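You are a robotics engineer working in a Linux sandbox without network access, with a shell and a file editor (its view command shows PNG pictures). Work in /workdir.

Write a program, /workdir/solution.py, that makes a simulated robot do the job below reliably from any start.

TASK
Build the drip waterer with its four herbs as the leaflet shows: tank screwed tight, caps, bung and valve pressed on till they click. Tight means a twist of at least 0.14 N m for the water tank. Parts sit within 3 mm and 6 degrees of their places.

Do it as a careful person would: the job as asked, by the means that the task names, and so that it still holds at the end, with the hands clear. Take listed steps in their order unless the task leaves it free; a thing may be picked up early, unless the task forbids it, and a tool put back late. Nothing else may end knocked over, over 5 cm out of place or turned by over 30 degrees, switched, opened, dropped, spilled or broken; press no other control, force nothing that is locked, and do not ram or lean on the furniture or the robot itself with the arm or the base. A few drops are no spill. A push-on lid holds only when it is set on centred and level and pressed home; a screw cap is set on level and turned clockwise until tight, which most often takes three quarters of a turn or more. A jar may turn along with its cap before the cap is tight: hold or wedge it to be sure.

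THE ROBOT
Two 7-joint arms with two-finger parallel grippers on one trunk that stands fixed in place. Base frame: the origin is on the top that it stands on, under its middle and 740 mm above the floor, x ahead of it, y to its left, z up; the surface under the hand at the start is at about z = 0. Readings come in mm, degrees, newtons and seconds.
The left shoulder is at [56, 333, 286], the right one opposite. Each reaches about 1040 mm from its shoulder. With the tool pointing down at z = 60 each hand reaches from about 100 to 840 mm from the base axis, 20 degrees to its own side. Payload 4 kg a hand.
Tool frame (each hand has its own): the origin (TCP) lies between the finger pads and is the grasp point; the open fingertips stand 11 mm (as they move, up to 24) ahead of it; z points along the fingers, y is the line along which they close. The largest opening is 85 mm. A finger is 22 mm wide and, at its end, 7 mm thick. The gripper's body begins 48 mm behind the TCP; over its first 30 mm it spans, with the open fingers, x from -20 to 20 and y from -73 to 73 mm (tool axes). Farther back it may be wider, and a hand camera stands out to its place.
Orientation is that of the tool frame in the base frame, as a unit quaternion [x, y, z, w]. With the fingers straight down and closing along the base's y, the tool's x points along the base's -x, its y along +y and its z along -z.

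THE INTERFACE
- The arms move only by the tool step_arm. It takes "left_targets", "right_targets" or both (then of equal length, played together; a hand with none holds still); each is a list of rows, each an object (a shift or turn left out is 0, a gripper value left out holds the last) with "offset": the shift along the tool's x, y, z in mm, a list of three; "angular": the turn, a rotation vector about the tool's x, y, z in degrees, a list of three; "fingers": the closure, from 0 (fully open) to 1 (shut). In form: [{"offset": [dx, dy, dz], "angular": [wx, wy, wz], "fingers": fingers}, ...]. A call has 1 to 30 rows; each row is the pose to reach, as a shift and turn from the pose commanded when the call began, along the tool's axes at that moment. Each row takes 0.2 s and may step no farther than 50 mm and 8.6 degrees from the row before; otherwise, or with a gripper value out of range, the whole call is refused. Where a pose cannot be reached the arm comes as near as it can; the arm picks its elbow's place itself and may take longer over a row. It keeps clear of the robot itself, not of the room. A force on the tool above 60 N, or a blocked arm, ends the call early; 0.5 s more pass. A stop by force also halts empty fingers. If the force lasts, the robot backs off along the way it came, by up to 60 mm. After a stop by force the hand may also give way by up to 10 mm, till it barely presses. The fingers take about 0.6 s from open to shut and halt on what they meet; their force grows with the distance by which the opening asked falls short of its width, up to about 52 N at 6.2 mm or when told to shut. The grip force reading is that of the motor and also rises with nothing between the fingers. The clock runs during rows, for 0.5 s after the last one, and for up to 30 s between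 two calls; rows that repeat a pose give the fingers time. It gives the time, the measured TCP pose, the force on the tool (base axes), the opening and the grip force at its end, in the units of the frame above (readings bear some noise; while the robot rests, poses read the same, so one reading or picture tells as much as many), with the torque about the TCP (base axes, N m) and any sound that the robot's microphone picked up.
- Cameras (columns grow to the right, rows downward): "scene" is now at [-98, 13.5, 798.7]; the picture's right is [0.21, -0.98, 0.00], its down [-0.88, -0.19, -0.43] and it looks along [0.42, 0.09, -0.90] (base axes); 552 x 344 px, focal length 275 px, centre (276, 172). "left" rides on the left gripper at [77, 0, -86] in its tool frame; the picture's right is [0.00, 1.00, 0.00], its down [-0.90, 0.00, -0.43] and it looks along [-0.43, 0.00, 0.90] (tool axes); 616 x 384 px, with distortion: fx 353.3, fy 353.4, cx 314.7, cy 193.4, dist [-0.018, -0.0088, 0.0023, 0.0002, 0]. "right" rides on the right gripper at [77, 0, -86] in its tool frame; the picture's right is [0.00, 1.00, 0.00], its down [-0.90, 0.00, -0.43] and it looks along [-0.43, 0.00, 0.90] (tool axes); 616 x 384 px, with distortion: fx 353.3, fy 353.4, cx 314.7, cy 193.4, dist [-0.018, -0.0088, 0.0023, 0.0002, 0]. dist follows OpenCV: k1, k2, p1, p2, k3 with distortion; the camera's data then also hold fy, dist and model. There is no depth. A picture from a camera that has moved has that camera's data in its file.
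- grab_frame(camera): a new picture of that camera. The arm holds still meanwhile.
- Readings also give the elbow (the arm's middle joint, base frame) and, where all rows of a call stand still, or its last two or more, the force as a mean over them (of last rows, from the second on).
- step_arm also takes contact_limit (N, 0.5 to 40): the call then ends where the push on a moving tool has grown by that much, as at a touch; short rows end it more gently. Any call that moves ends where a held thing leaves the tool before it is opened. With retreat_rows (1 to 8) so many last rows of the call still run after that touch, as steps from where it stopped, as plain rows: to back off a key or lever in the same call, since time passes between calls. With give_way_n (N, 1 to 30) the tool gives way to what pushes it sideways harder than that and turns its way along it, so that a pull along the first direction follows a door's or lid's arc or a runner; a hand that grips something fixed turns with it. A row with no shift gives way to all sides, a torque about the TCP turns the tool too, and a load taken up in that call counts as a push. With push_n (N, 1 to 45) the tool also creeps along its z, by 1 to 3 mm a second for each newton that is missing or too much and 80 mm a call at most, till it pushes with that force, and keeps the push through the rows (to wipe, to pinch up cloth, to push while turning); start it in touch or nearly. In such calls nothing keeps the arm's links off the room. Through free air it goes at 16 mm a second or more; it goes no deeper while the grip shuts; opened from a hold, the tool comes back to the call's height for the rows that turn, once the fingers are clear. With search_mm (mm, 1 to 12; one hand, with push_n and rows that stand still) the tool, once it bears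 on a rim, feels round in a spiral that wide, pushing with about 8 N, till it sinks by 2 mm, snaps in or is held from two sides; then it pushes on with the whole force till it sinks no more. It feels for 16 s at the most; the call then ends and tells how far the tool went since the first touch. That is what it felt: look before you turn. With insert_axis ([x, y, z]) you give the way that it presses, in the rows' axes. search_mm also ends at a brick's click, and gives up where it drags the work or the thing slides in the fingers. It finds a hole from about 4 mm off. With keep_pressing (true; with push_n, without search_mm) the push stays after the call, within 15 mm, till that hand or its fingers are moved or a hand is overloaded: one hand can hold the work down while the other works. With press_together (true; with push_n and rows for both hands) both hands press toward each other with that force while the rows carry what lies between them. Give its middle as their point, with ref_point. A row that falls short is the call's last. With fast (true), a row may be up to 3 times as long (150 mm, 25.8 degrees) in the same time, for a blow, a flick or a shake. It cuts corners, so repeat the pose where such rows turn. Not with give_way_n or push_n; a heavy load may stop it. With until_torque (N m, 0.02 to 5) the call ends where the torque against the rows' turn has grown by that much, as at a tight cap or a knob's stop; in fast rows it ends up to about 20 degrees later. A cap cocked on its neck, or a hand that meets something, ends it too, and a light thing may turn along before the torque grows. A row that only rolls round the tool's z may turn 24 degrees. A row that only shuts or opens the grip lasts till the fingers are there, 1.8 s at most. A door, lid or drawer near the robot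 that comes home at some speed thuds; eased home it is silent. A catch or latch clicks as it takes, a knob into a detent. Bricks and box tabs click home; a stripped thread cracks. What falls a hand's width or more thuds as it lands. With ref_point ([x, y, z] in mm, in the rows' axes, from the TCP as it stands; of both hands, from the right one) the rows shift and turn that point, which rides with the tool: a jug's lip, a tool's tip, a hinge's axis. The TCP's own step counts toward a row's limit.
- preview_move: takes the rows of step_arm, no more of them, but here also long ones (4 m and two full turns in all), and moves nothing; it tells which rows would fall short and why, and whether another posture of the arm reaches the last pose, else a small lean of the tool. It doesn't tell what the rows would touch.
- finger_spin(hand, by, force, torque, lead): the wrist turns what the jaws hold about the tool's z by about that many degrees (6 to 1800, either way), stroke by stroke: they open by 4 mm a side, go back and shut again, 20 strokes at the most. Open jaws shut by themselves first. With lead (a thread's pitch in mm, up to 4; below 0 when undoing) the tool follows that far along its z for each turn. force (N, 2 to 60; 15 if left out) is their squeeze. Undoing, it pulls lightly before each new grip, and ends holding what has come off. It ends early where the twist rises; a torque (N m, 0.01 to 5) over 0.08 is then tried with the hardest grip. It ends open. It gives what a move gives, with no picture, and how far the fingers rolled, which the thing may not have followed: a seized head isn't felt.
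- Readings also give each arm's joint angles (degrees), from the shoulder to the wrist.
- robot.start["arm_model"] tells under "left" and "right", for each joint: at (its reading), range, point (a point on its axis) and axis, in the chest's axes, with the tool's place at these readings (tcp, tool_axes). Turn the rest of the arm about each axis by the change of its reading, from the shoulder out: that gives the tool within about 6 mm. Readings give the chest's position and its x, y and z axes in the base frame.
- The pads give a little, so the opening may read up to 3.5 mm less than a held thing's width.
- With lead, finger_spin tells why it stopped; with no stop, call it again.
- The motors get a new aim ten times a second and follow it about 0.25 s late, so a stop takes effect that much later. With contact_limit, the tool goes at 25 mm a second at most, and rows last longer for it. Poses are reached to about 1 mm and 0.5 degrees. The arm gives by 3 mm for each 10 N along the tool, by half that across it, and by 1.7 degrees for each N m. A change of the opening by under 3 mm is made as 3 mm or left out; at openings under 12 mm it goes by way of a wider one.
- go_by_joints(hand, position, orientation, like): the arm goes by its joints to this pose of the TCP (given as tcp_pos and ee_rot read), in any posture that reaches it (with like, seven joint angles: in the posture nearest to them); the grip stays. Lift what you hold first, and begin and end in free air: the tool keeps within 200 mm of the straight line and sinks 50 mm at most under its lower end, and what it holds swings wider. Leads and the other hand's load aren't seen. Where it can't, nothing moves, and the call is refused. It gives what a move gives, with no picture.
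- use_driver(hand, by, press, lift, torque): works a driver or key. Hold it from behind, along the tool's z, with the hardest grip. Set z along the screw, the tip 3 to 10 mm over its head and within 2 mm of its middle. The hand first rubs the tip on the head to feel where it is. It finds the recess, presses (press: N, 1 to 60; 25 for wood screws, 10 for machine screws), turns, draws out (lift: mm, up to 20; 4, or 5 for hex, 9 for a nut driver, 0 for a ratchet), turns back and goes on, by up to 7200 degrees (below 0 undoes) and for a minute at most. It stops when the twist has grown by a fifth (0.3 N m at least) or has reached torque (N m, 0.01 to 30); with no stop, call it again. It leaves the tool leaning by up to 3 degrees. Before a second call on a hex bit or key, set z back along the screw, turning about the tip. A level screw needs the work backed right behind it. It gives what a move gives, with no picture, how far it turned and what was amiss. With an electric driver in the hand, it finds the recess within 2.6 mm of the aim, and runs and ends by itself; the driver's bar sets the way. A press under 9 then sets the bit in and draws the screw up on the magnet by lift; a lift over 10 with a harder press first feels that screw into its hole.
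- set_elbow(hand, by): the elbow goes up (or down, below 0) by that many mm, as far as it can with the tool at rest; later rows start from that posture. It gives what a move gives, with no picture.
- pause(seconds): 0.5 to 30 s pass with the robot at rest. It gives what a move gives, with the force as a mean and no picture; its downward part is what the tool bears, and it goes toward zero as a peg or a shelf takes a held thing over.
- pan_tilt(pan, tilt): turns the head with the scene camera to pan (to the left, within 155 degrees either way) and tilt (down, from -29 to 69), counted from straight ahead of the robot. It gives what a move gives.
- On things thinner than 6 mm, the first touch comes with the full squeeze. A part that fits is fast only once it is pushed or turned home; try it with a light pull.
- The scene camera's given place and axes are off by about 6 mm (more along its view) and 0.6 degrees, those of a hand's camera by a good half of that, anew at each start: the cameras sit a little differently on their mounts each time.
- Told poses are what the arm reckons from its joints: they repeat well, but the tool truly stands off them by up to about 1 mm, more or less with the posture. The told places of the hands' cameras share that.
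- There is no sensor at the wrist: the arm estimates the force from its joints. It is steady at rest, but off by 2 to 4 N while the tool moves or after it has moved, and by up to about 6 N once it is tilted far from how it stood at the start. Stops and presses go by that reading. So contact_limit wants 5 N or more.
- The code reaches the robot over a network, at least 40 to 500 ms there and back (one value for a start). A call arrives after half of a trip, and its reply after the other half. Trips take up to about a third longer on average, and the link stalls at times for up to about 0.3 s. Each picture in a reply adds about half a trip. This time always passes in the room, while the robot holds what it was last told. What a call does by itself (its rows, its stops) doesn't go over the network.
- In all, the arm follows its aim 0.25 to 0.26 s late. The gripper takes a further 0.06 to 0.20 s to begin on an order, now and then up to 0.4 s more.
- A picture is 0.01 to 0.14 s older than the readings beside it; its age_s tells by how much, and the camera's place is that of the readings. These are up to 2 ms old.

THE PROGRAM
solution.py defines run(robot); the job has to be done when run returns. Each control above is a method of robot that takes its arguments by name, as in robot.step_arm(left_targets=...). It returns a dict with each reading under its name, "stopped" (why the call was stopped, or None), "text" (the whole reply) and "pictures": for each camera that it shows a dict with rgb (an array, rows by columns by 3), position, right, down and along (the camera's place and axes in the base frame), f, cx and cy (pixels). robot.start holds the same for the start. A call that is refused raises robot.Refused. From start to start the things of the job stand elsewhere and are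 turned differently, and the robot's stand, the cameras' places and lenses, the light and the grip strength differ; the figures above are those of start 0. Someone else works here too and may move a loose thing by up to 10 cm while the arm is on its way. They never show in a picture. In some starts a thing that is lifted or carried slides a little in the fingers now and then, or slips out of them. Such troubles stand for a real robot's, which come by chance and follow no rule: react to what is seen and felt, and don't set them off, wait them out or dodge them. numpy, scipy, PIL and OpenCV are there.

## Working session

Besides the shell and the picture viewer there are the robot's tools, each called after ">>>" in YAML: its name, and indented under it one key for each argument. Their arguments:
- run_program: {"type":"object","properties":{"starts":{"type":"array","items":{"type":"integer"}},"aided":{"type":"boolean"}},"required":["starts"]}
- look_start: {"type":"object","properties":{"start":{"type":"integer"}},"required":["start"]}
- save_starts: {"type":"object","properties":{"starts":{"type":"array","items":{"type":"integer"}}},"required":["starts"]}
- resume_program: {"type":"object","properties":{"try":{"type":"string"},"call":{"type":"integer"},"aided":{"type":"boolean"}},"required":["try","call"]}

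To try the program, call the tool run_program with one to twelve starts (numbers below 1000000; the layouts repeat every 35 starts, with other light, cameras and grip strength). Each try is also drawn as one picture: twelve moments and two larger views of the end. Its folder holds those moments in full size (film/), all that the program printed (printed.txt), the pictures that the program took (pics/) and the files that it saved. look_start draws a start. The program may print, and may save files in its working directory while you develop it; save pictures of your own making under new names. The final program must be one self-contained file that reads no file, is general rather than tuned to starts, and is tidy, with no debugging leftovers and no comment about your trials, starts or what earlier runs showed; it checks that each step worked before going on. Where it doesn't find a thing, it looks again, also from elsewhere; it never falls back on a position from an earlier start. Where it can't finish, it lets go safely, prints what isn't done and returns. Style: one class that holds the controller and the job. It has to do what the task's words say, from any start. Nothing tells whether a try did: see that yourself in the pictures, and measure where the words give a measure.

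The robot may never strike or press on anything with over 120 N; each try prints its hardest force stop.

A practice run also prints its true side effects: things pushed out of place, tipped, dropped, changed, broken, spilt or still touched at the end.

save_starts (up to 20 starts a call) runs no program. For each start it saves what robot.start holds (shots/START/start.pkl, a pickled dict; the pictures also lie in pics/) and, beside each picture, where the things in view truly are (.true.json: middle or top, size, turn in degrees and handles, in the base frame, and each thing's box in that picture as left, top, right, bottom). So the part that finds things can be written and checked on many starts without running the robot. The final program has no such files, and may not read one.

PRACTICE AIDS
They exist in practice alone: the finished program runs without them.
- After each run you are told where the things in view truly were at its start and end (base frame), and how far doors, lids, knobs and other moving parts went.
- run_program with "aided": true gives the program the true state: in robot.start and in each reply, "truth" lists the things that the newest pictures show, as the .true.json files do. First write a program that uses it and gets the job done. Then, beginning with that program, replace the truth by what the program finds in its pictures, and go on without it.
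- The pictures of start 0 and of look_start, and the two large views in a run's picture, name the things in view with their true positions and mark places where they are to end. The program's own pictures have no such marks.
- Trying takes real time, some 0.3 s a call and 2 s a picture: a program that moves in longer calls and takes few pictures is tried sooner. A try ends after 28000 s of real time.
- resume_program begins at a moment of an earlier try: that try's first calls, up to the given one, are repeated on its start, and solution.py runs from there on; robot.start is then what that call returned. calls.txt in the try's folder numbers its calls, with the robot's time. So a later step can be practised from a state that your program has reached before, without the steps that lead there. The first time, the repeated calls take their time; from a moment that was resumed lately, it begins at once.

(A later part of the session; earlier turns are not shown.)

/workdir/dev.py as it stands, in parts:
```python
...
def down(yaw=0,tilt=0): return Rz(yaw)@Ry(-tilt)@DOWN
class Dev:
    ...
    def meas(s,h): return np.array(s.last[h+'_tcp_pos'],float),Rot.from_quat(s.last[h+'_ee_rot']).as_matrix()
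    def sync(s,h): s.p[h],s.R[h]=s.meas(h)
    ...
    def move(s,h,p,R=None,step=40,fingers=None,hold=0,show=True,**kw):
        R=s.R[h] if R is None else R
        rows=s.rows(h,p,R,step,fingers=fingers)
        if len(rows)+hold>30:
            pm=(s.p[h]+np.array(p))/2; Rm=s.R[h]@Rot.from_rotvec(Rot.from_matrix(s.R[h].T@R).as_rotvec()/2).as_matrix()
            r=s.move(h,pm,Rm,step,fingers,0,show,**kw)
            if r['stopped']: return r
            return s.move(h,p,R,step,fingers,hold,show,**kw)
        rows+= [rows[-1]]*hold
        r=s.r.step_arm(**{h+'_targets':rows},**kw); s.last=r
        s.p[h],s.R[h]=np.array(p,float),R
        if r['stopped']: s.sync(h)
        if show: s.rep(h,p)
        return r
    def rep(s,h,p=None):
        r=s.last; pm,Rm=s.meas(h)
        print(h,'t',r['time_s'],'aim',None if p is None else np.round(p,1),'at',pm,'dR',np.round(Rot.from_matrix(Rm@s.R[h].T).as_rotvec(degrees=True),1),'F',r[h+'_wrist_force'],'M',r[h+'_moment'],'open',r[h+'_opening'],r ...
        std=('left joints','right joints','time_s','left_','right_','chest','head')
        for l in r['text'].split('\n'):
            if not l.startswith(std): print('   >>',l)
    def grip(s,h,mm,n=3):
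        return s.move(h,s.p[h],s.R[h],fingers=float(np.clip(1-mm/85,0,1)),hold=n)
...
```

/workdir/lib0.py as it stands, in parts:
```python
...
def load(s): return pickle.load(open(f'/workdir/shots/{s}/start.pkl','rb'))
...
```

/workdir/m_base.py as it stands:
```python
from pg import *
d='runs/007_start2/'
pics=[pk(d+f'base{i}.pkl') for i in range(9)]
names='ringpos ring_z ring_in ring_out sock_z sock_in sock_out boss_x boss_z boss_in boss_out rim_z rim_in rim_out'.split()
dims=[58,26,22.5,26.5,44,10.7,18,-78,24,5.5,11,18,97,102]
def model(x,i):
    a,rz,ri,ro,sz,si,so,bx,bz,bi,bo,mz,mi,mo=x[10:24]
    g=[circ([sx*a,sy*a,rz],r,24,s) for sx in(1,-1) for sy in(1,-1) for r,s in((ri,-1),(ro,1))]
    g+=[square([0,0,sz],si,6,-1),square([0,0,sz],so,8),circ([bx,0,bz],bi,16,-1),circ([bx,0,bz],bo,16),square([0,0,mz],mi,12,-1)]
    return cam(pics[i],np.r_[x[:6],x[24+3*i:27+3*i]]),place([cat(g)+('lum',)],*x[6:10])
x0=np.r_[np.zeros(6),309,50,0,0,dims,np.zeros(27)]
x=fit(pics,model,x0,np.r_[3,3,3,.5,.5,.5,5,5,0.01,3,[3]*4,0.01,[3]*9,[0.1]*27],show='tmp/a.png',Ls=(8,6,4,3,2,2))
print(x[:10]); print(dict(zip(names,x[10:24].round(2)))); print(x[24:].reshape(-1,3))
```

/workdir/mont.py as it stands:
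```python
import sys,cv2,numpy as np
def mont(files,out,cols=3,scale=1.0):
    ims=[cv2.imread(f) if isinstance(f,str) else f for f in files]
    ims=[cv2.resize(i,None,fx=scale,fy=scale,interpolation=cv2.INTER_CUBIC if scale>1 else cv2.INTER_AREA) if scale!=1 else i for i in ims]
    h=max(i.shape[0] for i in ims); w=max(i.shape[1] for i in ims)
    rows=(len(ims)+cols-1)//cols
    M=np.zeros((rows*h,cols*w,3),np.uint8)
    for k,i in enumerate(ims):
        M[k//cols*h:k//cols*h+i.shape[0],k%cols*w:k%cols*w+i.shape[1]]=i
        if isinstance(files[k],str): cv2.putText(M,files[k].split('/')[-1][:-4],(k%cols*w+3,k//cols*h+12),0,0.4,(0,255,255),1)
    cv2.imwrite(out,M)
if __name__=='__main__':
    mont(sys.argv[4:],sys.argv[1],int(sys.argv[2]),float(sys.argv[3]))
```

View /workdir/start0/pics/000_scene.png

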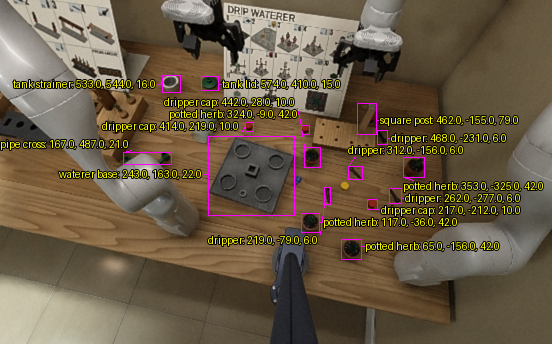

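```bash
cd /workdir && python3 mont.py tmp/a.png 4 0.8 shots/{0,3,8,16,29,31,12,20,5,7,9,11}/pics/*scene.png; ls shots/0 shots/0/pics; cat shots/0/pics/*scene.true.json | head -c 1500; cat tr.py
```

```text
shots/0:
pics
start.pkl

shots/0/pics:
000_left.json
000_left.png
000_left.true.json
000_right.json
000_right.png
000_right.true.json
000_scene.json
000_scene.png
000_scene.true.json
{"time_s": 0.0, "things": [{"name": "waterer base", "centre": [243.0, 163.0, 22.0], "size": [210.0, 210.0, 44.0], "yaw": -98.0, "tilt": 0, "foot_top_z": [0.0, 44.0], "box": [208, 136, 294, 215]}, {"name": "square post", "centre": [462.0, -155.0, 79.0], "size": [20.0, 20.0, 150.0], "yaw": -90.0, "tilt": 0, "foot_top_z": [4.0, 154.0], "box": [357, 103, 376, 134]}, {"name": "pipe cross", "centre": [167.0, 487.0, 21.0], "size": [140.0, 138.0, 42.0], "yaw": 109.0, "tilt": 0, "foot_top_z": [0.0, 42.0], "box": [123, 152, 171, 164]}, {"name": "potted herb", "centre": [117.0, -36.0, 42.0], "size": [50.0, 50.0, 83.0], "yaw": -41.0, "tilt": 0, "foot_top_z": [0.0, 83.0], "box": [301, 213, 319, 232]}, {"name": "dripper", "centre": [312.0, -156.0, 6.0], "size": [15.0, 15.0, 52.0], "yaw": 143.0, "tilt": 86, "foot_top_z": [-5.0, 17.0], "box": [348, 166, 362, 179]}, {"name": "potted herb", "centre": [65.0, -156.0, 42.0], "size": [50.0, 50.0, 83.0], "yaw": -113.0, "tilt": 0, "foot_top_z": [0.0, 83.0], "box": [341, 239, 361, 259]}, {"name": "dripper", "centre": [468.0, -231.0, 6.0], "size": [15.0, 15.0, 52.0], "yaw": 121.0, "tilt": 86, "foot_top_z": [-5.0, 17.0], "box": [377, 130, 387, 144]}, {"name": "potted herb", "centre": [324.0, -9.0, 42.0], "size": [50.0, 50.0, 83.0], "yaw": -53.0, "tilt": 0, "foot_top_z": [0.0, 83.0], "box": [304, 147, 320, 167]}, {"name": "dripper", "centre": [219.0, -79.0, 6.0], "size":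 [15.0, 15.0, 52.0], "yaw": 105.0, "tilt": 86, "foot_top_z": [-5.0, 17.0], "box": [3import json,pickle,collections
for s in range(35):
    t=json.load(open(f'shots/{s}/pics/000_scene.true.json'))['things']
    st=pickle.load(open(f'shots/{s}/start.pkl','rb'))
    c=collections.Counter(x['name'] for x in t)
    print(s,st['left_tcp_pos'],st['right_tcp_pos'],st['head pan, tilt'],len(t))
    print('    ',' | '.join(f"{x['name'].split()[-1]} {x['centre'][0]:.0f},{x['centre'][1]:.0f},{x['centre'][2]:.0f}"+(f" y{x['yaw']:.0f}" if x['name'] in('waterer base','square post') else '')+(f" t{x['tilt']}" if x['tilt'] else '') for x in t))
```

View /workdir/tmp/a.png

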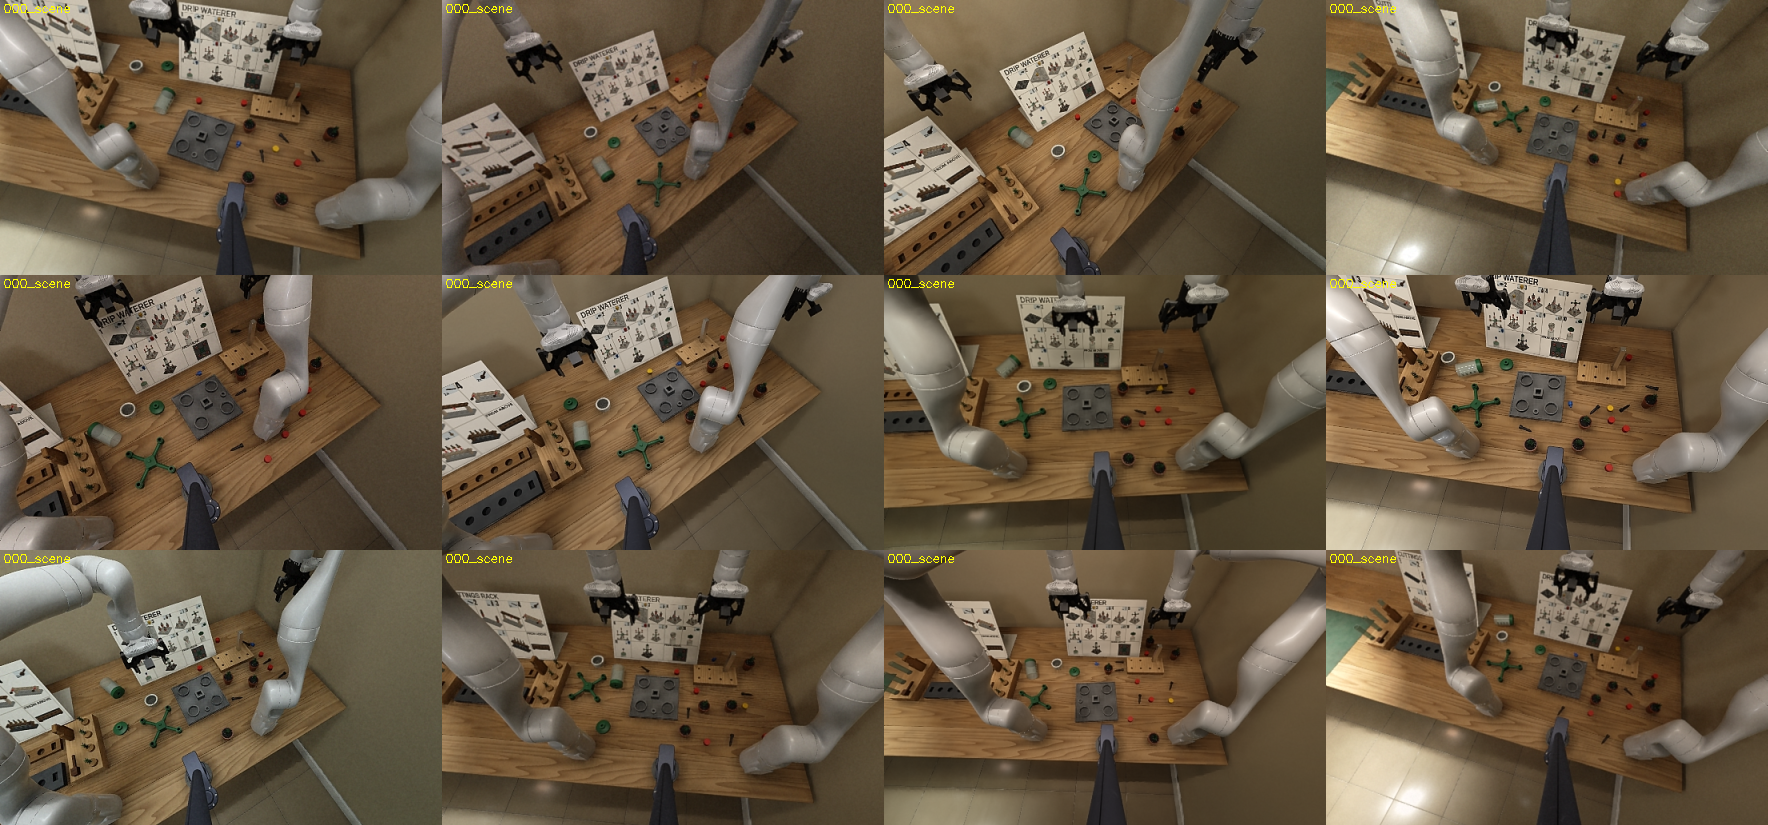

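```bash
cd /workdir && export OMP_NUM_THREADS=1 && python3 m_base.py | head -4; python3 - <<'E'
import json
for c in('scene','left','right'):
    t=json.load(open(f'shots/2/pics/000_{c}.true.json'))['things']
    print(c,' | '.join(f"{x['name']} {x['centre']} y{x['yaw']} t{x['tilt']}" for x in t))
E
python3 mont.py tmp/a.png 3 1 runs/007_start2/cross{0,1,2,3,4}.png runs/009_start2/cross_under.png runs/009_start2/cross_side.png runs/009_start2/cross_side0.png runs/009_start2/cross_hand.png; grep -n "" runs/009_start2/printed.txt | tail -5 | cut -c1-600
```

```text
n 2655 mad 0.1267700041546753
[ -0.82   0.15  -2.73   0.21  -0.33   0.19 309.18  49.71  -0.     0.04]
{'ringpos': np.float64(57.76), 'ring_z': np.float64(30.51), 'ring_in': np.float64(23.2), 'ring_out': np.float64(26.46), 'sock_z': np.float64(44.0), 'sock_in': np.float64(10.2), 'sock_out': np.float64(17.83), 'boss_x': np.float64(-77.67), 'boss_z': np.float64(28.51), 'boss_in': np.float64(5.91), 'boss_out': np.float64(11.06), 'rim_z': np.float64(20.5), 'rim_in': np.float64(98.08), 'rim_out': np.float64(102.0)}
[[-0.08  0.15 -0.01]
scene waterer base [309.0, 50.0, 22.0] y-90.0 t0 | square post [462.0, -255.0, 79.0] y-90.0 t0 | pipe cross [317.0, 294.0, 21.0] y-1.0 t0 | potted herb [52.0, -116.0, 42.0] y-7.0 t0 | dripper [446.0, 100.0, 6.0] y139.0 t86 | potted herb [104.0, 59.0, 42.0] y-163.0 t0 | dripper [240.0, -286.0, 6.0] y160.0 t86 | potted herb [298.0, -108.0, 42.0] y-82.0 t0 | dripper [342.0, -200.0, 6.0] y-171.0 t86 | potted herb [222.0, -205.0, 42.0] y-166.0 t0 | dripper [508.0, -273.0, 6.0] y59.0 t86 | tank strainer [517.0, 329.0, 16.0] y4.0 t0 | tank lid [450.0, 203.0, 15.0] y-87.0 t0 | dripper cap [323.0, -349.0, 10.0] y6.0 t0 | dripper cap [158.0, -239.0, 10.0] y-15.0 t0 | dripper cap [292.0, -196.0,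 10.0] y108.0 t0
left waterer base [309.0, 50.0, 22.0] y-90.0 t0 | square post [462.0, -255.0, 79.0] y-90.0 t0 | pipe cross [317.0, 294.0, 21.0] y-1.0 t0 | potted herb [52.0, -116.0, 42.0] y-7.0 t0 | dripper [446.0, 100.0, 6.0] y139.0 t86 | potted herb [104.0, 59.0, 42.0] y-163.0 t0 | dripper [240.0, -286.0, 6.0] y160.0 t86 | potted herb [298.0, -108.0, 42.0] y-82.0 t0 | dripper [342.0, -200.0, 6.0] y-171.0 t86 | potted herb [222.0, -205.0, 42.0] y-166.0 t0 | dripper [508.0, -273.0, 6.0] y59.0 t86 | tank strainer [517.0, 329.0, 16.0] y4.0 t0 | tank lid [450.0, 203.0, 15.0] y-87.0 t0 | dripper cap [323.0, -349.0, 10.0] y6.0 t0 | dripper cap [158.0, -239.0, 10.0] y-15.0 t0 | dripper cap [292.0, -196.0, 10.0] y108.0 t0
right waterer base [309.0, 50.0, 22.0] y-90.0 t0 | square post [462.0, -255.0, 79.0] y-90.0 t0 | pipe cross [317.0, 294.0, 21.0] y-1.0 t0 | potted herb [52.0, -116.0, 42.0] y-7.0 t0 | dripper [446.0, 100.0, 6.0] y139.0 t86 | potted herb [104.0, 59.0, 42.0] y-163.0 t0 | dripper [240.0, -286.0, 6.0] y160.0 t86 | potted herb [298.0, -108.0, 42.0] y-82.0 t0 | dripper [342.0, -200.0, 6.0] y-171.0 t86 | potted herb [222.0, -205.0, 42.0] y-166.0 t0 | dripper [508.0, -273.0, 6.0] y59.0 t86 | tank strainer [517.0, 329.0, 16.0] y4.0 t0 | tank lid [450.0, 203.0, 15.0] y-87.0 t0 | dripper cap [323.0, -349.0, 10.0] y6.0 t0 | dripper cap [158.0, -239.0, 10.0] y-15.0 t0 | dripper cap [292.0, -196.0, 10.0] y108.0 t0
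77:left t 247.0 aim [317 294  56] at [317.  294.6  55.8] dR [-0.1 -0.1  0.1] F [0.4, -1.2, -0.3] M [0.09, 0.06, 0.07] open 38.1 47.4 stop None J [55.4, 41.2, 69.9, 141.4, 115.2, -43.2, 66.6] pics []
78:left t 248.3 aim [317.  294.   36.5] at [316.8 294.2  36.3] dR [ 0.  0. -0.] F [-0.3, -1.8, -0.9] M [0.31, 0.04, 0.06] open 38.1 47.1 stop None J [52.1, 43.9, 65.1, 142.3, 108.4, -41.6, 72.0] pics []
79:left t 250.4 aim [317.  294.   36.5] at [316.8 294.1  36.4] dR [ 0.  0. -0.] F [-0.5, -1.7, -0.5] M [0.3, 0.04, 0.06] open 55.7 0.1 stop None J [52.2, 43.9, 65.2, 142.3, 108.5, -41.6, 72.0] pics []
80:left t 252.2 aim [317 294 186] at [317.7 294.1 186.6] dR [-0.1 -0.2 -0. ] F [1.9, 0.4, -1.6] M [0.12, 0.29, 0.0] open 55.7 0.0 stop None J [81.1, 31.9, 104.4, 130.1, 144.9, -63.4, 44.1] pics []
81:left t 254.3 aim [380. 330. 310.] at [380.1 329.6 310.4] dR [ 0.1  0.  -0.1] F [1.4, 0.0, -1.2] M [0.02, 0.26, -0.09] open 55.7 0.0 stop None J [77.6, 18.6, 100.0, 105.1, 161.4, -78.9, 26.8] pics []
```

View /workdir/tmp/a.png

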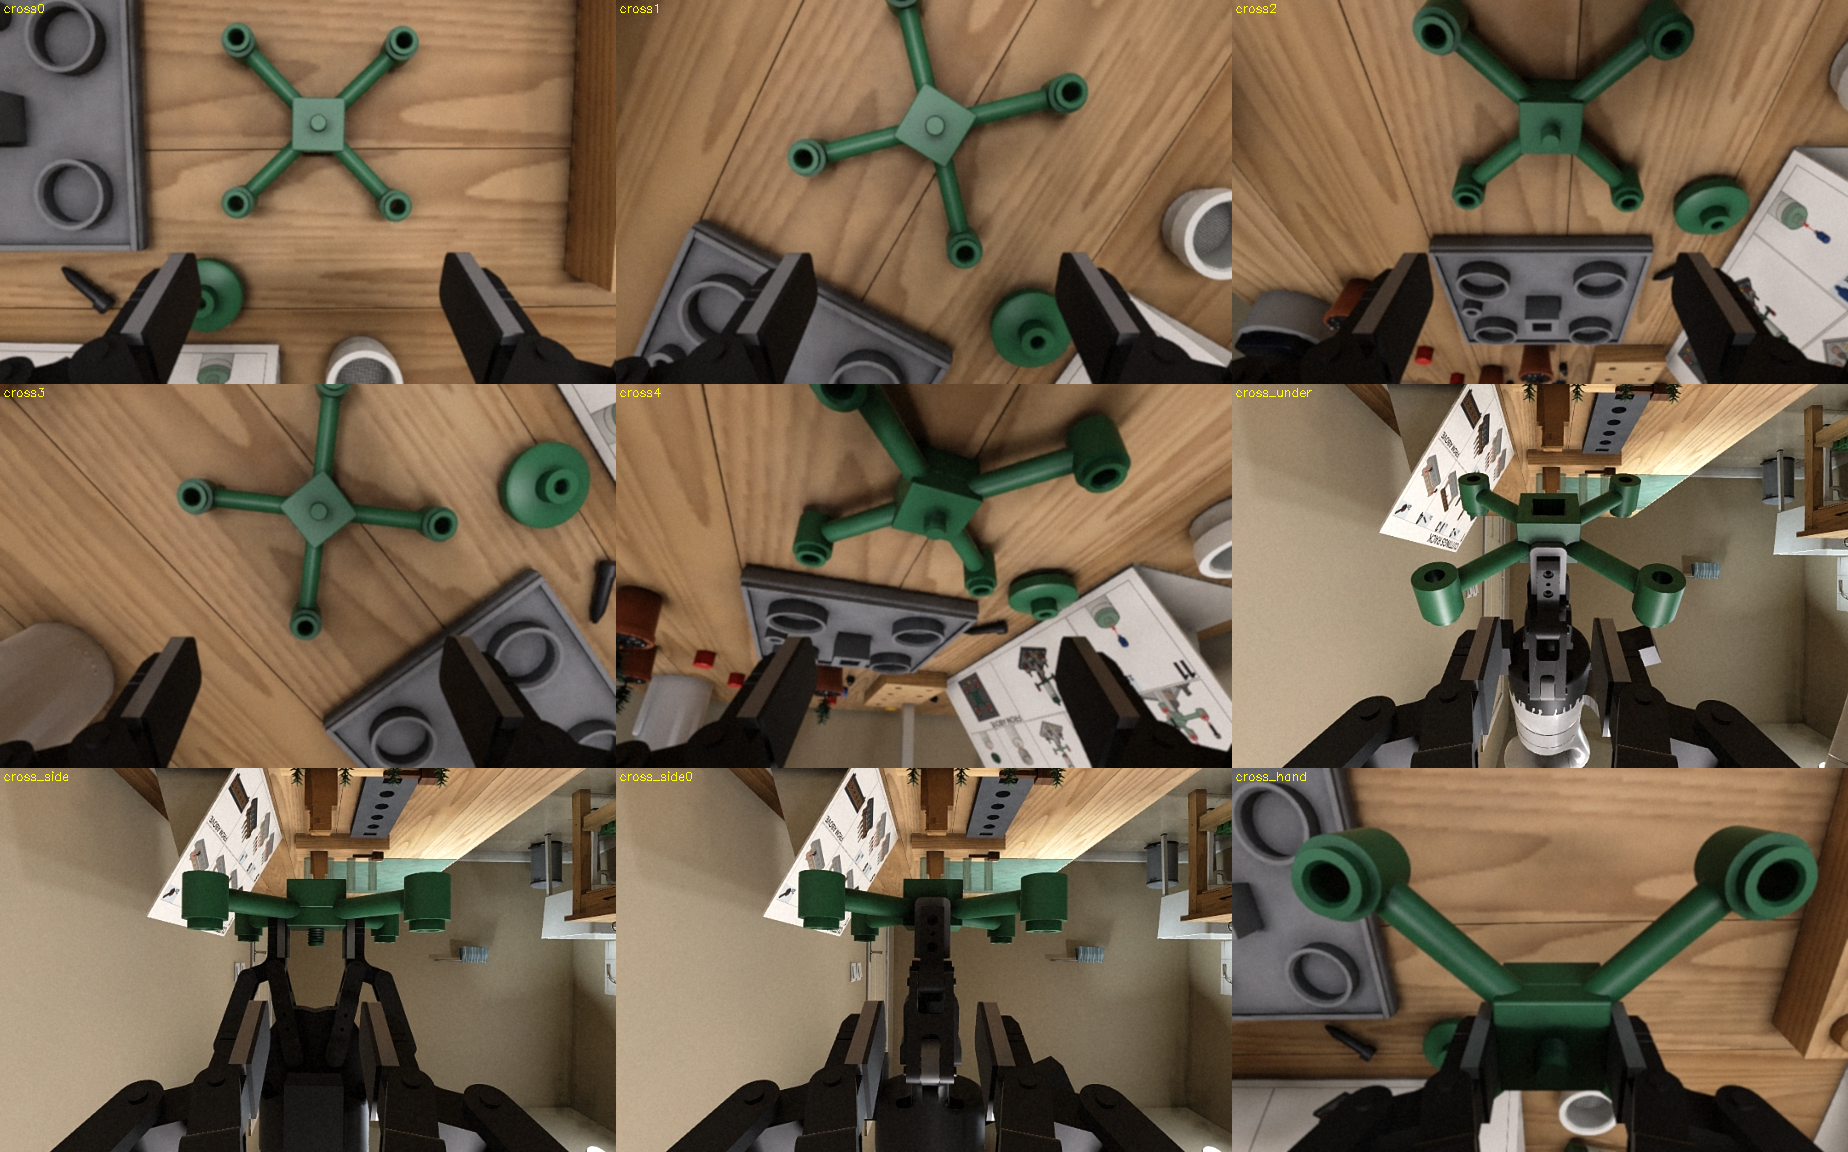

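```bash
cd /workdir && cat > exp1.py <<'E'
import sys; sys.path.insert(0,'/workdir')
from dev import *
W=(750,-555)
class X(Dev):
    def go(s,h,p,R): 
        if not Dev.go(s,h,p,R,W): s.move(h,p,R)
        return True
    def rep(s,h,p=None):
        r=s.last; pm,Rm=s.meas(h)
        print(h[0],'t',r['time_s'],'at',pm,'F',r[h+'_wrist_force'],'M',r[h+'_moment'],'o',r[h+'_opening'],r[h+'_grip_force'],r['stopped'] or '')
        std=('left joints','right joints','time_s','left_','right_','chest','head')
        for l in r['text'].split('\n'):
            if not l.startswith(std): print('   >>',l[:400])
    def truth(s,h,name,near,tag=None):
        r=s.r.grab_frame(camera=h); p=r['pictures'][h]
        if tag: pickle.dump((p,s.last),open(tag+'.pkl','wb')); cv2.imwrite(tag+'.png',p['rgb'][...,::-1])
        T=[t for t in r['truth'] if name in t['name']] if isinstance(r['truth'],list) else [t for t in r['truth']['things'] if name in t['name']]
        t=min(T,key=lambda t:np.hypot(t['centre'][0]-near[0],t['centre'][1]-near[1]))
        print('TRUTH',t['name'],t['centre'],t['yaw'],t['tilt']); return t
    def pick(s,h,name,xy,z,yaw,op,gr,up=130,tag=None):
        R=down(yaw); s.go(h,[*xy,z+up],R); s.grip(h,op,1)
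        for k in range(3):
            s.move(h,[*xy,z+60],R); t=s.truth(h,name,xy,tag and tag+'_pre'); 
            if np.hypot(t['centre'][0]-xy[0],t['centre'][1]-xy[1])<3: break
            xy=t['centre'][:2]
        xy=t['centre'][:2]
        s.move(h,[*xy,z],R,step=20,contact_limit=10); s.grip(h,gr,4); s.move(h,[*xy,z+up],R,step=20); s.truth(h,name,xy,tag and tag+'_hand')
    def push(s,h,F,search=None,n=5,**kw):
        if search: kw['search_mm']=search
        s.last=s.r.step_arm(**{h+'_targets':[{}]*n},push_n=F,**kw); s.sync(h); s.rep(h)
def run(robot):
    d=X(robot); robot.pan_tilt(pan=150,tilt=0); robot.grab_frame(camera='scene')
    B=np.array([309.2,49.7]); h='right'
    d.go('left',[300,480,330],down(0))
    print('BUNG'); d.pick(h,'bung',[447,-331],38,90,45,18,up=200,tag='bung')
    P=B+[-78,0]; d.go(h,[*P,200],down(90)); d.move(h,[*P,38+28.5+25]); d.truth(h,'bung',P,'bung_hov'); d.move(h,[*P,38+28.5+2],step=10)
    d.push(h,20,4); d.push(h,40); d.truth(h,'bung',P); d.grip(h,40,2); d.move(h,[*P,150]); d.truth(h,'bung',P,'bung_done')
    for k,(xy,o,yaw) in enumerate([([298,-108],[58,58],45),([104,59],[58,-58],45)]):
        print('HERB'); d.pick(h,'herb',xy,54,90,70,46,tag=f'herb{k}')
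        P=B+o; d.go(h,[*P,190],down(90+yaw*(1 if k else -1))); d.move(h,[*P,54+35]); d.truth(h,'herb',P,f'herb{k}_hov'); d.move(h,[*P,54+10],step=10,contact_limit=6)
        d.truth(h,'herb',P); d.grip(h,62,2); d.move(h,[*P,190]); d.truth(h,'herb',P,f'herb{k}_done')
    print('POST'); d.go(h,[420,-200,300],down(90)); d.pick(h,'post',[462,-255],145,90,45,12,up=130,tag='post')
    d.go(h,[*B,280],down(90)); d.move(h,[*B,141+44+20]); d.truth(h,'post',B,'post_hov'); d.move(h,[*B,141+44+2],step=10)
    d.push(h,15,4); d.truth(h,'post',B); d.grip(h,40,2); d.move(h,[*B,250]); d.truth(h,'post',B,'post_done')
    d.go(h,[380,-200,330],down(0)); h='left'
    print('CROSS'); d.pick(h,'cross',[317,294],43,-1,55,30,up=230,tag='cross')
    d.go(h,[*B,273],down(0)); d.move(h,[*B,164+43+20]); d.truth(h,'cross',B,'cross_hov'); d.move(h,[*B,164+43+2],step=10)
    d.push(h,15,4); d.truth(h,'cross',B); d.grip(h,55,2); d.move(h,[*B,290]); d.truth(h,'cross',B,'cross_done')
E
cp exp1.py solution.py
```

```text
(no output)
```

>>> run_program:
  starts: [2]
  aided: true

```text
start 2: the program crashed; ended at 31 s after 11 calls; force stops 0; side effects: drip bung is still touched; picture: runs/010_start2/film.png
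truly, at the start (base frame, mm): waterer base middle [309.0, 50.0, 22.0], turned -90.0 degrees; square post middle [462.0, -255.0, 79.0], turned -90.0 degrees; pipe cross middle [317.0, 294.0, 21.0], turned -1.0 degrees; potted herb middle [52.0, -116.0, 42.0], turned -7.0 degrees; dripper middle [446.0, 100.0, 6.0], turned 139.0 degrees; potted herb middle [104.0, 59.0, 42.0], turned -163.0 degrees; dripper middle [240.0, -286.0, 6.0], turned 160.0 degrees; potted herb middle [298.0, -108.0, 42.0], turned -82.0 degrees; dripper middle [342.0, -200.0, 6.0], turned -171.0 degrees; potted herb middle [222.0, -205.0, 42.0], turned -166.0 degrees; dripper middle [508.0, -273.0, 6.0], turned 59.0 degrees; tank strainer middle [517.0, 329.0, 16.0], turned 4.0 degrees; tank lid middle [450.0, 203.0, 15.0], turned -87.0 degrees; dripper cap middle [323.0, -349.0, 10.0], turned 6.0 degrees; dripper cap middle [158.0, -239.0, 10.0], turned -15.0 degrees; dripper cap middle [292.0, -196.0, 10.0], turned 108.0 degrees
truly, at the end (base frame, mm): waterer base middle [309.0, 50.0, 22.0], turned -90.0 degrees; square post middle [462.0, -255.0, 79.0], turned -90.0 degrees; pipe cross middle [317.0, 294.0, 21.0], turned -1.0 degrees; potted herb middle [52.0, -116.0, 42.0], turned -7.0 degrees; dripper middle [446.0, 100.0, 6.0], turned 139.0 degrees; potted herb middle [104.0, 59.0, 42.0], turned -163.0 degrees; dripper middle [240.0, -286.0, 6.0], turned 160.0 degrees; potted herb middle [298.0, -108.0, 42.0], turned -82.0 degrees; dripper middle [342.0, -200.0, 6.0], turned -171.0 degrees; potted herb middle [222.0, -205.0, 42.0], turned -166.0 degrees; dripper middle [508.0, -273.0, 6.0], turned 59.0 degrees; tank strainer middle [517.0, 329.0, 16.0], turned 4.0 degrees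; tank lid middle [450.0, 203.0, 15.0], turned -87.0 degrees; dripper cap middle [323.0, -349.0, 10.0], turned 6.0 degrees; dripper cap middle [158.0, -239.0, 10.0], turned -15.0 degrees; dripper cap middle [292.0, -196.0, 10.0], turned 108.0 degrees
l t 8.6 at [300.3 480.4 329.7] F [1.8, -0.8, 0.8] M [0.15, 0.34, -0.11] o 85.1 0.0 
BUNG
r t 17.8 at [ 446.7 -330.9  238. ] F [0.3, -1.6, 1.2] M [0.32, 0.15, -0.16] o 85.1 0.0 
r t 19.5 at [ 446.7 -330.7  238.2] F [0.0, -1.4, 1.4] M [0.28, 0.12, -0.16] o 45.1 0.1 
r t 21.3 at [ 446.3 -331.5   97.8] F [0.4, -0.8, -0.3] M [0.04, 0.14, 0.04] o 45.1 0.2 
TRUTH drain bung [448.0, -333.0, 13.0] 139.0 0
r t 25.3 at [ 447.9 -333.    37.7] F [0.8, 1.2, 0.5] M [-0.12, 0.28, -0.07] o 45.1 0.0 
r t 27.6 at [ 448.  -332.9   38.1] F [0.7, 1.2, 0.5] M [-0.11, 0.27, -0.08] o 24.0 28.8 
r t 30.6 at [ 447.6 -333.1  238.1] F [0.1, -2.3, 1.0] M [0.31, 0.04, -0.06] o 24.0 29.0 
Traceback (most recent call last):
  File "solution.py", line 35, in run
    print('BUNG'); d.pick(h,'bung',[447,-331],38,90,45,18,up=200,tag='bung')
                   ~~~~~~^^^^^^^^^^^^^^^^^^^^^^^^^^^^^^^^^^^^^^^^^^^^^^^^^^^
  File "solution.py", line 27, in pick
    s.move(h,[*xy,z],R,step=20,contact_limit=10); s.grip(h,gr,4); s.move(h,[*xy,z+up],R,step=20); s.truth(h,name,xy,tag and tag+'_hand')
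                                                                                                  ~~~~~~~^^^^^^^^^^^^^^^^^^^^^^^^^^^^^^^
  File "solution.py", line 18, in truth
    t=min(T,key=lambda t:np.hypot(t['centre'][0]-near[0],t['centre'][1]-near[1]))
ValueError: min() iterable argument is empty
```

```bash
cd /workdir && python3 - <<'E'
s=open('exp1.py').read()
s=s.replace("        t=min(T,","        if not T: print('TRUTH none',name); return {'centre':list(near)+[0]}\n        t=min(T,")
open('exp1.py','w').write(s)
E
cp exp1.py solution.py
```

```text
(no output)
```

>>> run_program:
  starts: [2]
  aided: true

```text
start 2: the program ran to its end; ended at 220 s after 89 calls; force stops 0; side effects: none; picture: runs/011_start2/film.png
truly, at the start (base frame, mm): waterer base middle [309.0, 50.0, 22.0], turned -90.0 degrees; square post middle [462.0, -255.0, 79.0], turned -90.0 degrees; pipe cross middle [317.0, 294.0, 21.0], turned -1.0 degrees; potted herb middle [52.0, -116.0, 42.0], turned -7.0 degrees; dripper middle [446.0, 100.0, 6.0], turned 139.0 degrees; potted herb middle [104.0, 59.0, 42.0], turned -163.0 degrees; dripper middle [240.0, -286.0, 6.0], turned 160.0 degrees; potted herb middle [298.0, -108.0, 42.0], turned -82.0 degrees; dripper middle [342.0, -200.0, 6.0], turned -171.0 degrees; potted herb middle [222.0, -205.0, 42.0], turned -166.0 degrees; dripper middle [508.0, -273.0, 6.0], turned 59.0 degrees; tank strainer middle [517.0, 329.0, 16.0], turned 4.0 degrees; tank lid middle [450.0, 203.0, 15.0], turned -87.0 degrees; dripper cap middle [323.0, -349.0, 10.0], turned 6.0 degrees; dripper cap middle [158.0, -239.0, 10.0], turned -15.0 degrees; dripper cap middle [292.0, -196.0, 10.0], turned 108.0 degrees
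truly, at the end (base frame, mm): waterer base middle [309.0, 49.0, 22.0], turned -90.0 degrees; square post middle [309.0, 49.0, 91.0], turned -90.0 degrees; pipe cross middle [309.0, 49.0, 169.0], turned -1.0 degrees; dripper middle [446.0, 100.0, 6.0], turned 139.0 degrees; potted herb middle [367.0, -9.0, 58.0], turned -118.0 degrees; dripper middle [240.0, -286.0, 6.0], turned 160.0 degrees; potted herb middle [368.0, 108.0, 58.0], turned -127.0 degrees; dripper middle [342.0, -200.0, 6.0], turned -171.0 degrees; potted herb middle [222.0, -205.0, 42.0], turned -166.0 degrees; dripper middle [508.0, -273.0, 6.0], turned 59.0 degrees; tank strainer middle [517.0, 329.0, 16.0], turned 4.0 degrees; tank lid middle [450.0, 203.0, 15.0], turned -87.0 degrees; dripper cap middle [323.0, -349.0, 10.0], turned 6.0 degrees; dripper cap middle [292.0, -196.0, 10.0], turned 108.0 degrees; water tank middle [620.0, 354.0, 30.0], turned 73.0 degrees; air valve middle [333.0, -266.0, 9.0], turned 158.0 degrees
462.0, -255.0, 79.0] -90.0 0
r t 132.4 at [ 462.  -255.   144.5] F [0.6, -2.2, 0.1] M [0.36, 0.14, -0.03] o 45.1 0.1 
r t 134.8 at [ 462.1 -254.9  144.9] F [0.2, -2.1, 0.2] M [0.36, 0.08, -0.03] o 19.8 50.9 
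r t 137.3 at [ 461.8 -255.2  275.4] F [0.5, 0.0, 0.3] M [0.01, 0.09, -0.23] o 19.8 50.9 
TRUTH square post [462.0, -255.0, 209.0] -90.0 0
r t 141.6 at [309.2  49.7 279.7] F [2.1, -1.0, 0.4] M [0.07, 0.28, 0.08] o 19.8 50.7 
r t 142.9 at [308.8  49.1 204.1] F [-0.8, -1.5, -0.3] M [0.16, -0.01, 0.06] o 19.8 51.1 
TRUTH square post [309.0, 49.0, 139.0] -90.0 0
r t 144.9 at [309.6  49.3 186.6] F [-0.6, 0.5, 0.8] M [-0.14, -0.11, -0.06] o 19.8 51.3 
r t 164.0 at [308.1  49.6 156.6] F [2.6, -9.6, 9.2] M [-0.2, -0.3, 0.6] o 19.8 51.0 
   >> the right tool went since the first touch: [-1.1, 0.1, -0.1]
TRUTH square post [308.0, 50.0, 91.0] -91.0 1
r t 166.8 at [307.8  50.  156.6] F [0.0, 0.8, 0.6] M [-0.13, 0.04, -0.11] o 39.7 0.1 
r t 168.5 at [306.2  53.1 246.7] F [-1.0, -0.6, 0.2] M [0.13, 0.03, -0.18] o 39.7 0.0 
TRUTH square post [309.0, 49.0, 91.0] -90.0 0
r t 173.2 at [ 380.1 -200.6  329.7] F [-0.8, -0.9, 0.6] M [0.06, -0.16, -0.25] o 39.7 0.0 
CROSS
l t 175.7 at [316.9 294.  272.8] F [0.1, 0.3, -0.5] M [-0.06, 0.24, -0.03] o 85.1 0.0 
l t 177.4 at [316.8 294.  272.6] F [0.2, 0.6, -0.4] M [-0.11, 0.25, -0.03] o 55.0 0.0 
l t 179.6 at [316.8 293.3 103.3] F [-0.1, 1.0, 0.9] M [-0.27, 0.05, 0.04] o 55.0 0.0 
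TRUTH pipe cross [317.0, 294.0, 21.0] -1.0 0
l t 183.5 at [317.2 293.9  43.2] F [1.5, -0.3, 0.1] M [0.08, 0.16, 0.12] o 55.0 0.1 
l t 185.8 at [317.1 293.8  43.1] F [1.4, -0.6, 0.1] M [0.1, 0.12, 0.13] o 38.1 49.6 
l t 189.2 at [317.  294.5 273.6] F [1.4, -1.3, -2.4] M [0.27, 0.2, 0.08] o 38.1 49.9 
TRUTH pipe cross [317.0, 295.0, 252.0] -1.0 0
l t 192.7 at [309.   49.5 273.1] F [0.7, -0.4, -0.2] M [0.12, 0.13, 0.13] o 38.1 50.0 
l t 194.0 at [309.3  50.  226.9] F [-1.0, -1.4, -0.8] M [0.24, -0.03, 0.07] o 38.1 50.4 
TRUTH pipe cross [309.0, 50.0, 205.0] 0.0 0
l t 195.9 at [308.8  49.8 209. ] F [-0.3, -1.4, -1.4] M [0.34, 0.04, 0.12] o 38.1 50.0 
l t 214.4 at [310.4  49.7 191. ] F [-1.0, -0.2, 6.7] M [0.27, 0.26, 0.1] o 38.1 50.5 
   >> the left tool went since the first touch: [0.4, 0.3, 0.0]
TRUTH pipe cross [310.0, 50.0, 169.0] -1.0 0
l t 217.2 at [310.3  49.7 191.1] F [-0.1, -0.6, -0.7] M [0.17, 0.09, 0.08] o 54.7 0.0 
l t 218.7 at [309.1  49.8 286.8] F [0.3, -0.9, -0.5] M [0.17, 0.14, -0.01] o 54.7 0.0 
TRUTH pipe cross [309.0, 49.0, 169.0] -1.0 0
```

```bash
cd /workdir; grep -v "^[rl] t" runs/011_start2/printed.txt | cut -c1-400; tail -3 runs/011_start2/calls.txt | cut -c1-200
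```

```text
BUNG
TRUTH drain bung [448.0, -333.0, 13.0] 139.0 0
TRUTH none bung
TRUTH drain bung [231.0, 50.0, 66.0] 139.0 0
   >> the right tool went since the first touch: [0.1, -3.6, -3.3]
TRUTH drain bung [231.0, 47.0, 35.0] 146.0 10
TRUTH drain bung [231.0, 47.0, 35.0] 146.0 10
HERB
TRUTH potted herb [298.0, -108.0, 42.0] -82.0 0
TRUTH potted herb [299.0, -108.0, 172.0] -82.0 0
TRUTH potted herb [367.0, 108.0, 76.0] -127.0 0
   >> stopped in row 3 (right hand): the force on the tool changed by as much as was asked; the commanded pose now lies on the row's line, as far along as the tool got
TRUTH potted herb [368.0, 108.0, 58.0] -127.0 0
TRUTH potted herb [368.0, 108.0, 58.0] -127.0 0
HERB
TRUTH potted herb [104.0, 59.0, 42.0] -163.0 0
TRUTH potted herb [105.0, 59.0, 171.0] -163.0 0
TRUTH potted herb [368.0, -9.0, 76.0] -118.0 0
   >> stopped in row 3 (right hand): the force on the tool changed by as much as was asked; the commanded pose now lies on the row's line, as far along as the tool got
TRUTH potted herb [368.0, -8.0, 58.0] -118.0 0
TRUTH potted herb [367.0, -9.0, 58.0] -118.0 0
POST
TRUTH square post [462.0, -255.0, 79.0] -90.0 0
TRUTH square post [462.0, -255.0, 209.0] -90.0 0
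TRUTH square post [309.0, 49.0, 139.0] -90.0 0
   >> the right tool went since the first touch: [-1.1, 0.1, -0.1]
TRUTH square post [308.0, 50.0, 91.0] -91.0 1
TRUTH square post [309.0, 49.0, 91.0] -90.0 0
CROSS
TRUTH pipe cross [317.0, 294.0, 21.0] -1.0 0
TRUTH pipe cross [317.0, 295.0, 252.0] -1.0 0
TRUTH pipe cross [309.0, 50.0, 205.0] 0.0 0
   >> the left tool went since the first touch: [0.4, 0.3, 0.0]
TRUTH pipe cross [310.0, 50.0, 169.0] -1.0 0
TRUTH pipe cross [309.0, 49.0, 169.0] -1.0 0
87 217.2 s step_arm
88 218.7 s step_arm
89 219.1 s grab_frame
```

```bash
cd /workdir && sed -n 1,45p runs/011_start2/printed.txt | cut -c1-200; cd runs/011_start2; python3 ../../mont.py ../../tmp/a.png 3 1 bung_hov.png bung_done.png herb0_hov.png post_pre.png post_hand.png post_hov.png post_done.png cross_hov.png cross_done.png
```

```text
l t 8.6 at [299.8 480.  329.9] F [0.8, -0.5, -0.5] M [0.16, 0.18, -0.05] o 85.1 0.0 
BUNG
r t 17.8 at [ 446.6 -331.   237.8] F [-0.7, 0.2, 0.2] M [-0.05, -0.1, -0.17] o 85.1 0.0 
r t 19.5 at [ 446.7 -330.9  237.9] F [-0.4, 0.1, 0.4] M [-0.04, -0.07, -0.18] o 45.1 0.1 
r t 21.2 at [ 446.9 -331.1   97.4] F [-0.3, -1.3, 0.9] M [0.13, 0.04, 0.01] o 45.1 0.1 
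TRUTH drain bung [448.0, -333.0, 13.0] 139.0 0
r t 25.2 at [ 447.7 -332.9   38. ] F [0.7, 1.0, 0.5] M [-0.03, 0.19, -0.1] o 45.1 0.1 
r t 27.5 at [ 447.6 -332.9   38. ] F [0.7, 0.8, 0.6] M [-0.02, 0.21, -0.1] o 24.0 29.7 
r t 30.4 at [ 447.9 -333.4  238.1] F [-0.3, -1.4, 1.0] M [0.16, -0.04, -0.1] o 24.0 29.0 
TRUTH none bung
r t 35.8 at [231.1  49.8 200.2] F [1.1, -2.0, -0.9] M [0.33, 0.27, -0.11] o 24.0 29.2 
r t 37.3 at [231.3  49.3  90.7] F [-1.2, 0.6, 1.3] M [0.01, -0.06, -0.08] o 24.0 28.8 
TRUTH drain bung [231.0, 50.0, 66.0] 139.0 0
r t 39.4 at [231.4  49.2  68.4] F [0.1, -1.8, 1.7] M [0.25, 0.04, 0.0] o 24.0 28.9 
r t 57.1 at [231.1  46.2  60.4] F [-3.8, 11.1, 6.8] M [0.26, -0.04, 0.06] o 23.7 29.8 
   >> the right tool went since the first touch: [0.1, -3.6, -3.3]
r t 59.1 at [231.1  43.9  48.5] F [-8.9, 1.6, 26.6] M [0.2, -0.35, -0.01] o 23.0 28.7 
TRUTH drain bung [231.0, 47.0, 35.0] 146.0 10
r t 61.8 at [230.9  43.7  48.1] F [-3.8, -0.8, -0.5] M [0.12, -0.41, 0.0] o 40.0 0.1 
r t 63.5 at [231.4  45.3 136.7] F [-0.3, -1.1, -0.4] M [0.17, -0.06, -0.11] o 40.0 0.0 
TRUTH drain bung [231.0, 47.0, 35.0] 146.0 10
HERB
r t 66.3 at [ 298.  -108.3  184. ] F [-0.1, 1.6, 0.4] M [-0.21, 0.09, 0.08] o 40.0 0.1 
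r t 67.9 at [ 297.9 -107.9  183.8] F [-0.1, 1.4, 0.4] M [-0.18, 0.09, 0.09] o 70.1 0.0 
r t 69.3 at [ 297.4 -108.1  114.1] F [0.0, -1.6, 3.0] M [0.28, 0.03, -0.02] o 70.1 0.1 
TRUTH potted herb [298.0, -108.0, 42.0] -82.0 0
r t 73.3 at [ 298.4 -108.7   53.7] F [0.8, -1.3, 0.6] M [0.22, 0.23, 0.05] o 70.1 0.2 
r t 75.9 at [ 298.1 -108.4   54.1] F [1.0, -1.7, 0.9] M [0.37, 0.34, 0.06] o 49.3 18.4 
r t 78.2 at [ 298.4 -108.1  185. ] F [0.6, 0.4, -0.7] M [0.03, 0.11, -0.06] o 49.3 19.1 
TRUTH potted herb [299.0, -108.0, 172.0] -82.0 0
r t 83.2 at [367.  107.5 190.3] F [-0.4, -1.3, 0.6] M [0.18, -0.06, 0.07] o 49.3 18.7 
r t 84.8 at [367.1 107.4  89.4] F [-0.6, -2.5, 0.9] M [0.28, -0.05, 0.01] o 49.3 19.2 
TRUTH potted herb [367.0, 108.0, 76.0] -127.0 0
r t 87.5 at [367.4 107.8  69.8] F [-1.2, -1.3, 0.9] M [0.14, 0.07, 0.08] o 49.3 19.0 stopped in row 3 (right hand): the force on the tool changed by as much as was asked; the commanded pose now lies o
   >> stopped in row 3 (right hand): the force on the tool changed by as much as was asked; the commanded pose now lies on the row's line, as far along as the tool got
TRUTH potted herb [368.0, 108.0, 58.0] -127.0 0
r t 89.9 at [367.4 107.9  69.8] F [-1.3, -1.1, 0.2] M [0.15, 0.04, 0.09] o 62.1 0.1 
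r t 91.6 at [367.5 107.2 190.6] F [-2.2, -0.9, -0.7] M [0.17, -0.24, 0.0] o 62.1 0.0 
TRUTH potted herb [368.0, 108.0, 58.0] -127.0 0
HERB
r t 94.9 at [103.6  59.  183.7] F [0.1, -0.4, 1.7] M [0.05, 0.1, 0.12] o 62.1 0.0 
r t 96.4 at [103.8  59.1 183.6] F [-0.1, -0.7, 1.3] M [0.08, 0.07, 0.08] o 70.1 0.1 
r t 97.8 at [104.3  58.6 113.8] F [-0.4, -0.4, -0.6] M [-0.02, 0.16, 0.17] o 70.1 0.0 
TRUTH potted herb [104.0, 59.0, 42.0] -163.0 0
r t 101.8 at [104.2  58.7  53.7] F [0.7, -1.5, 1.9] M [0.36, 0.18, 0.1] o 70.1 0.0 
```

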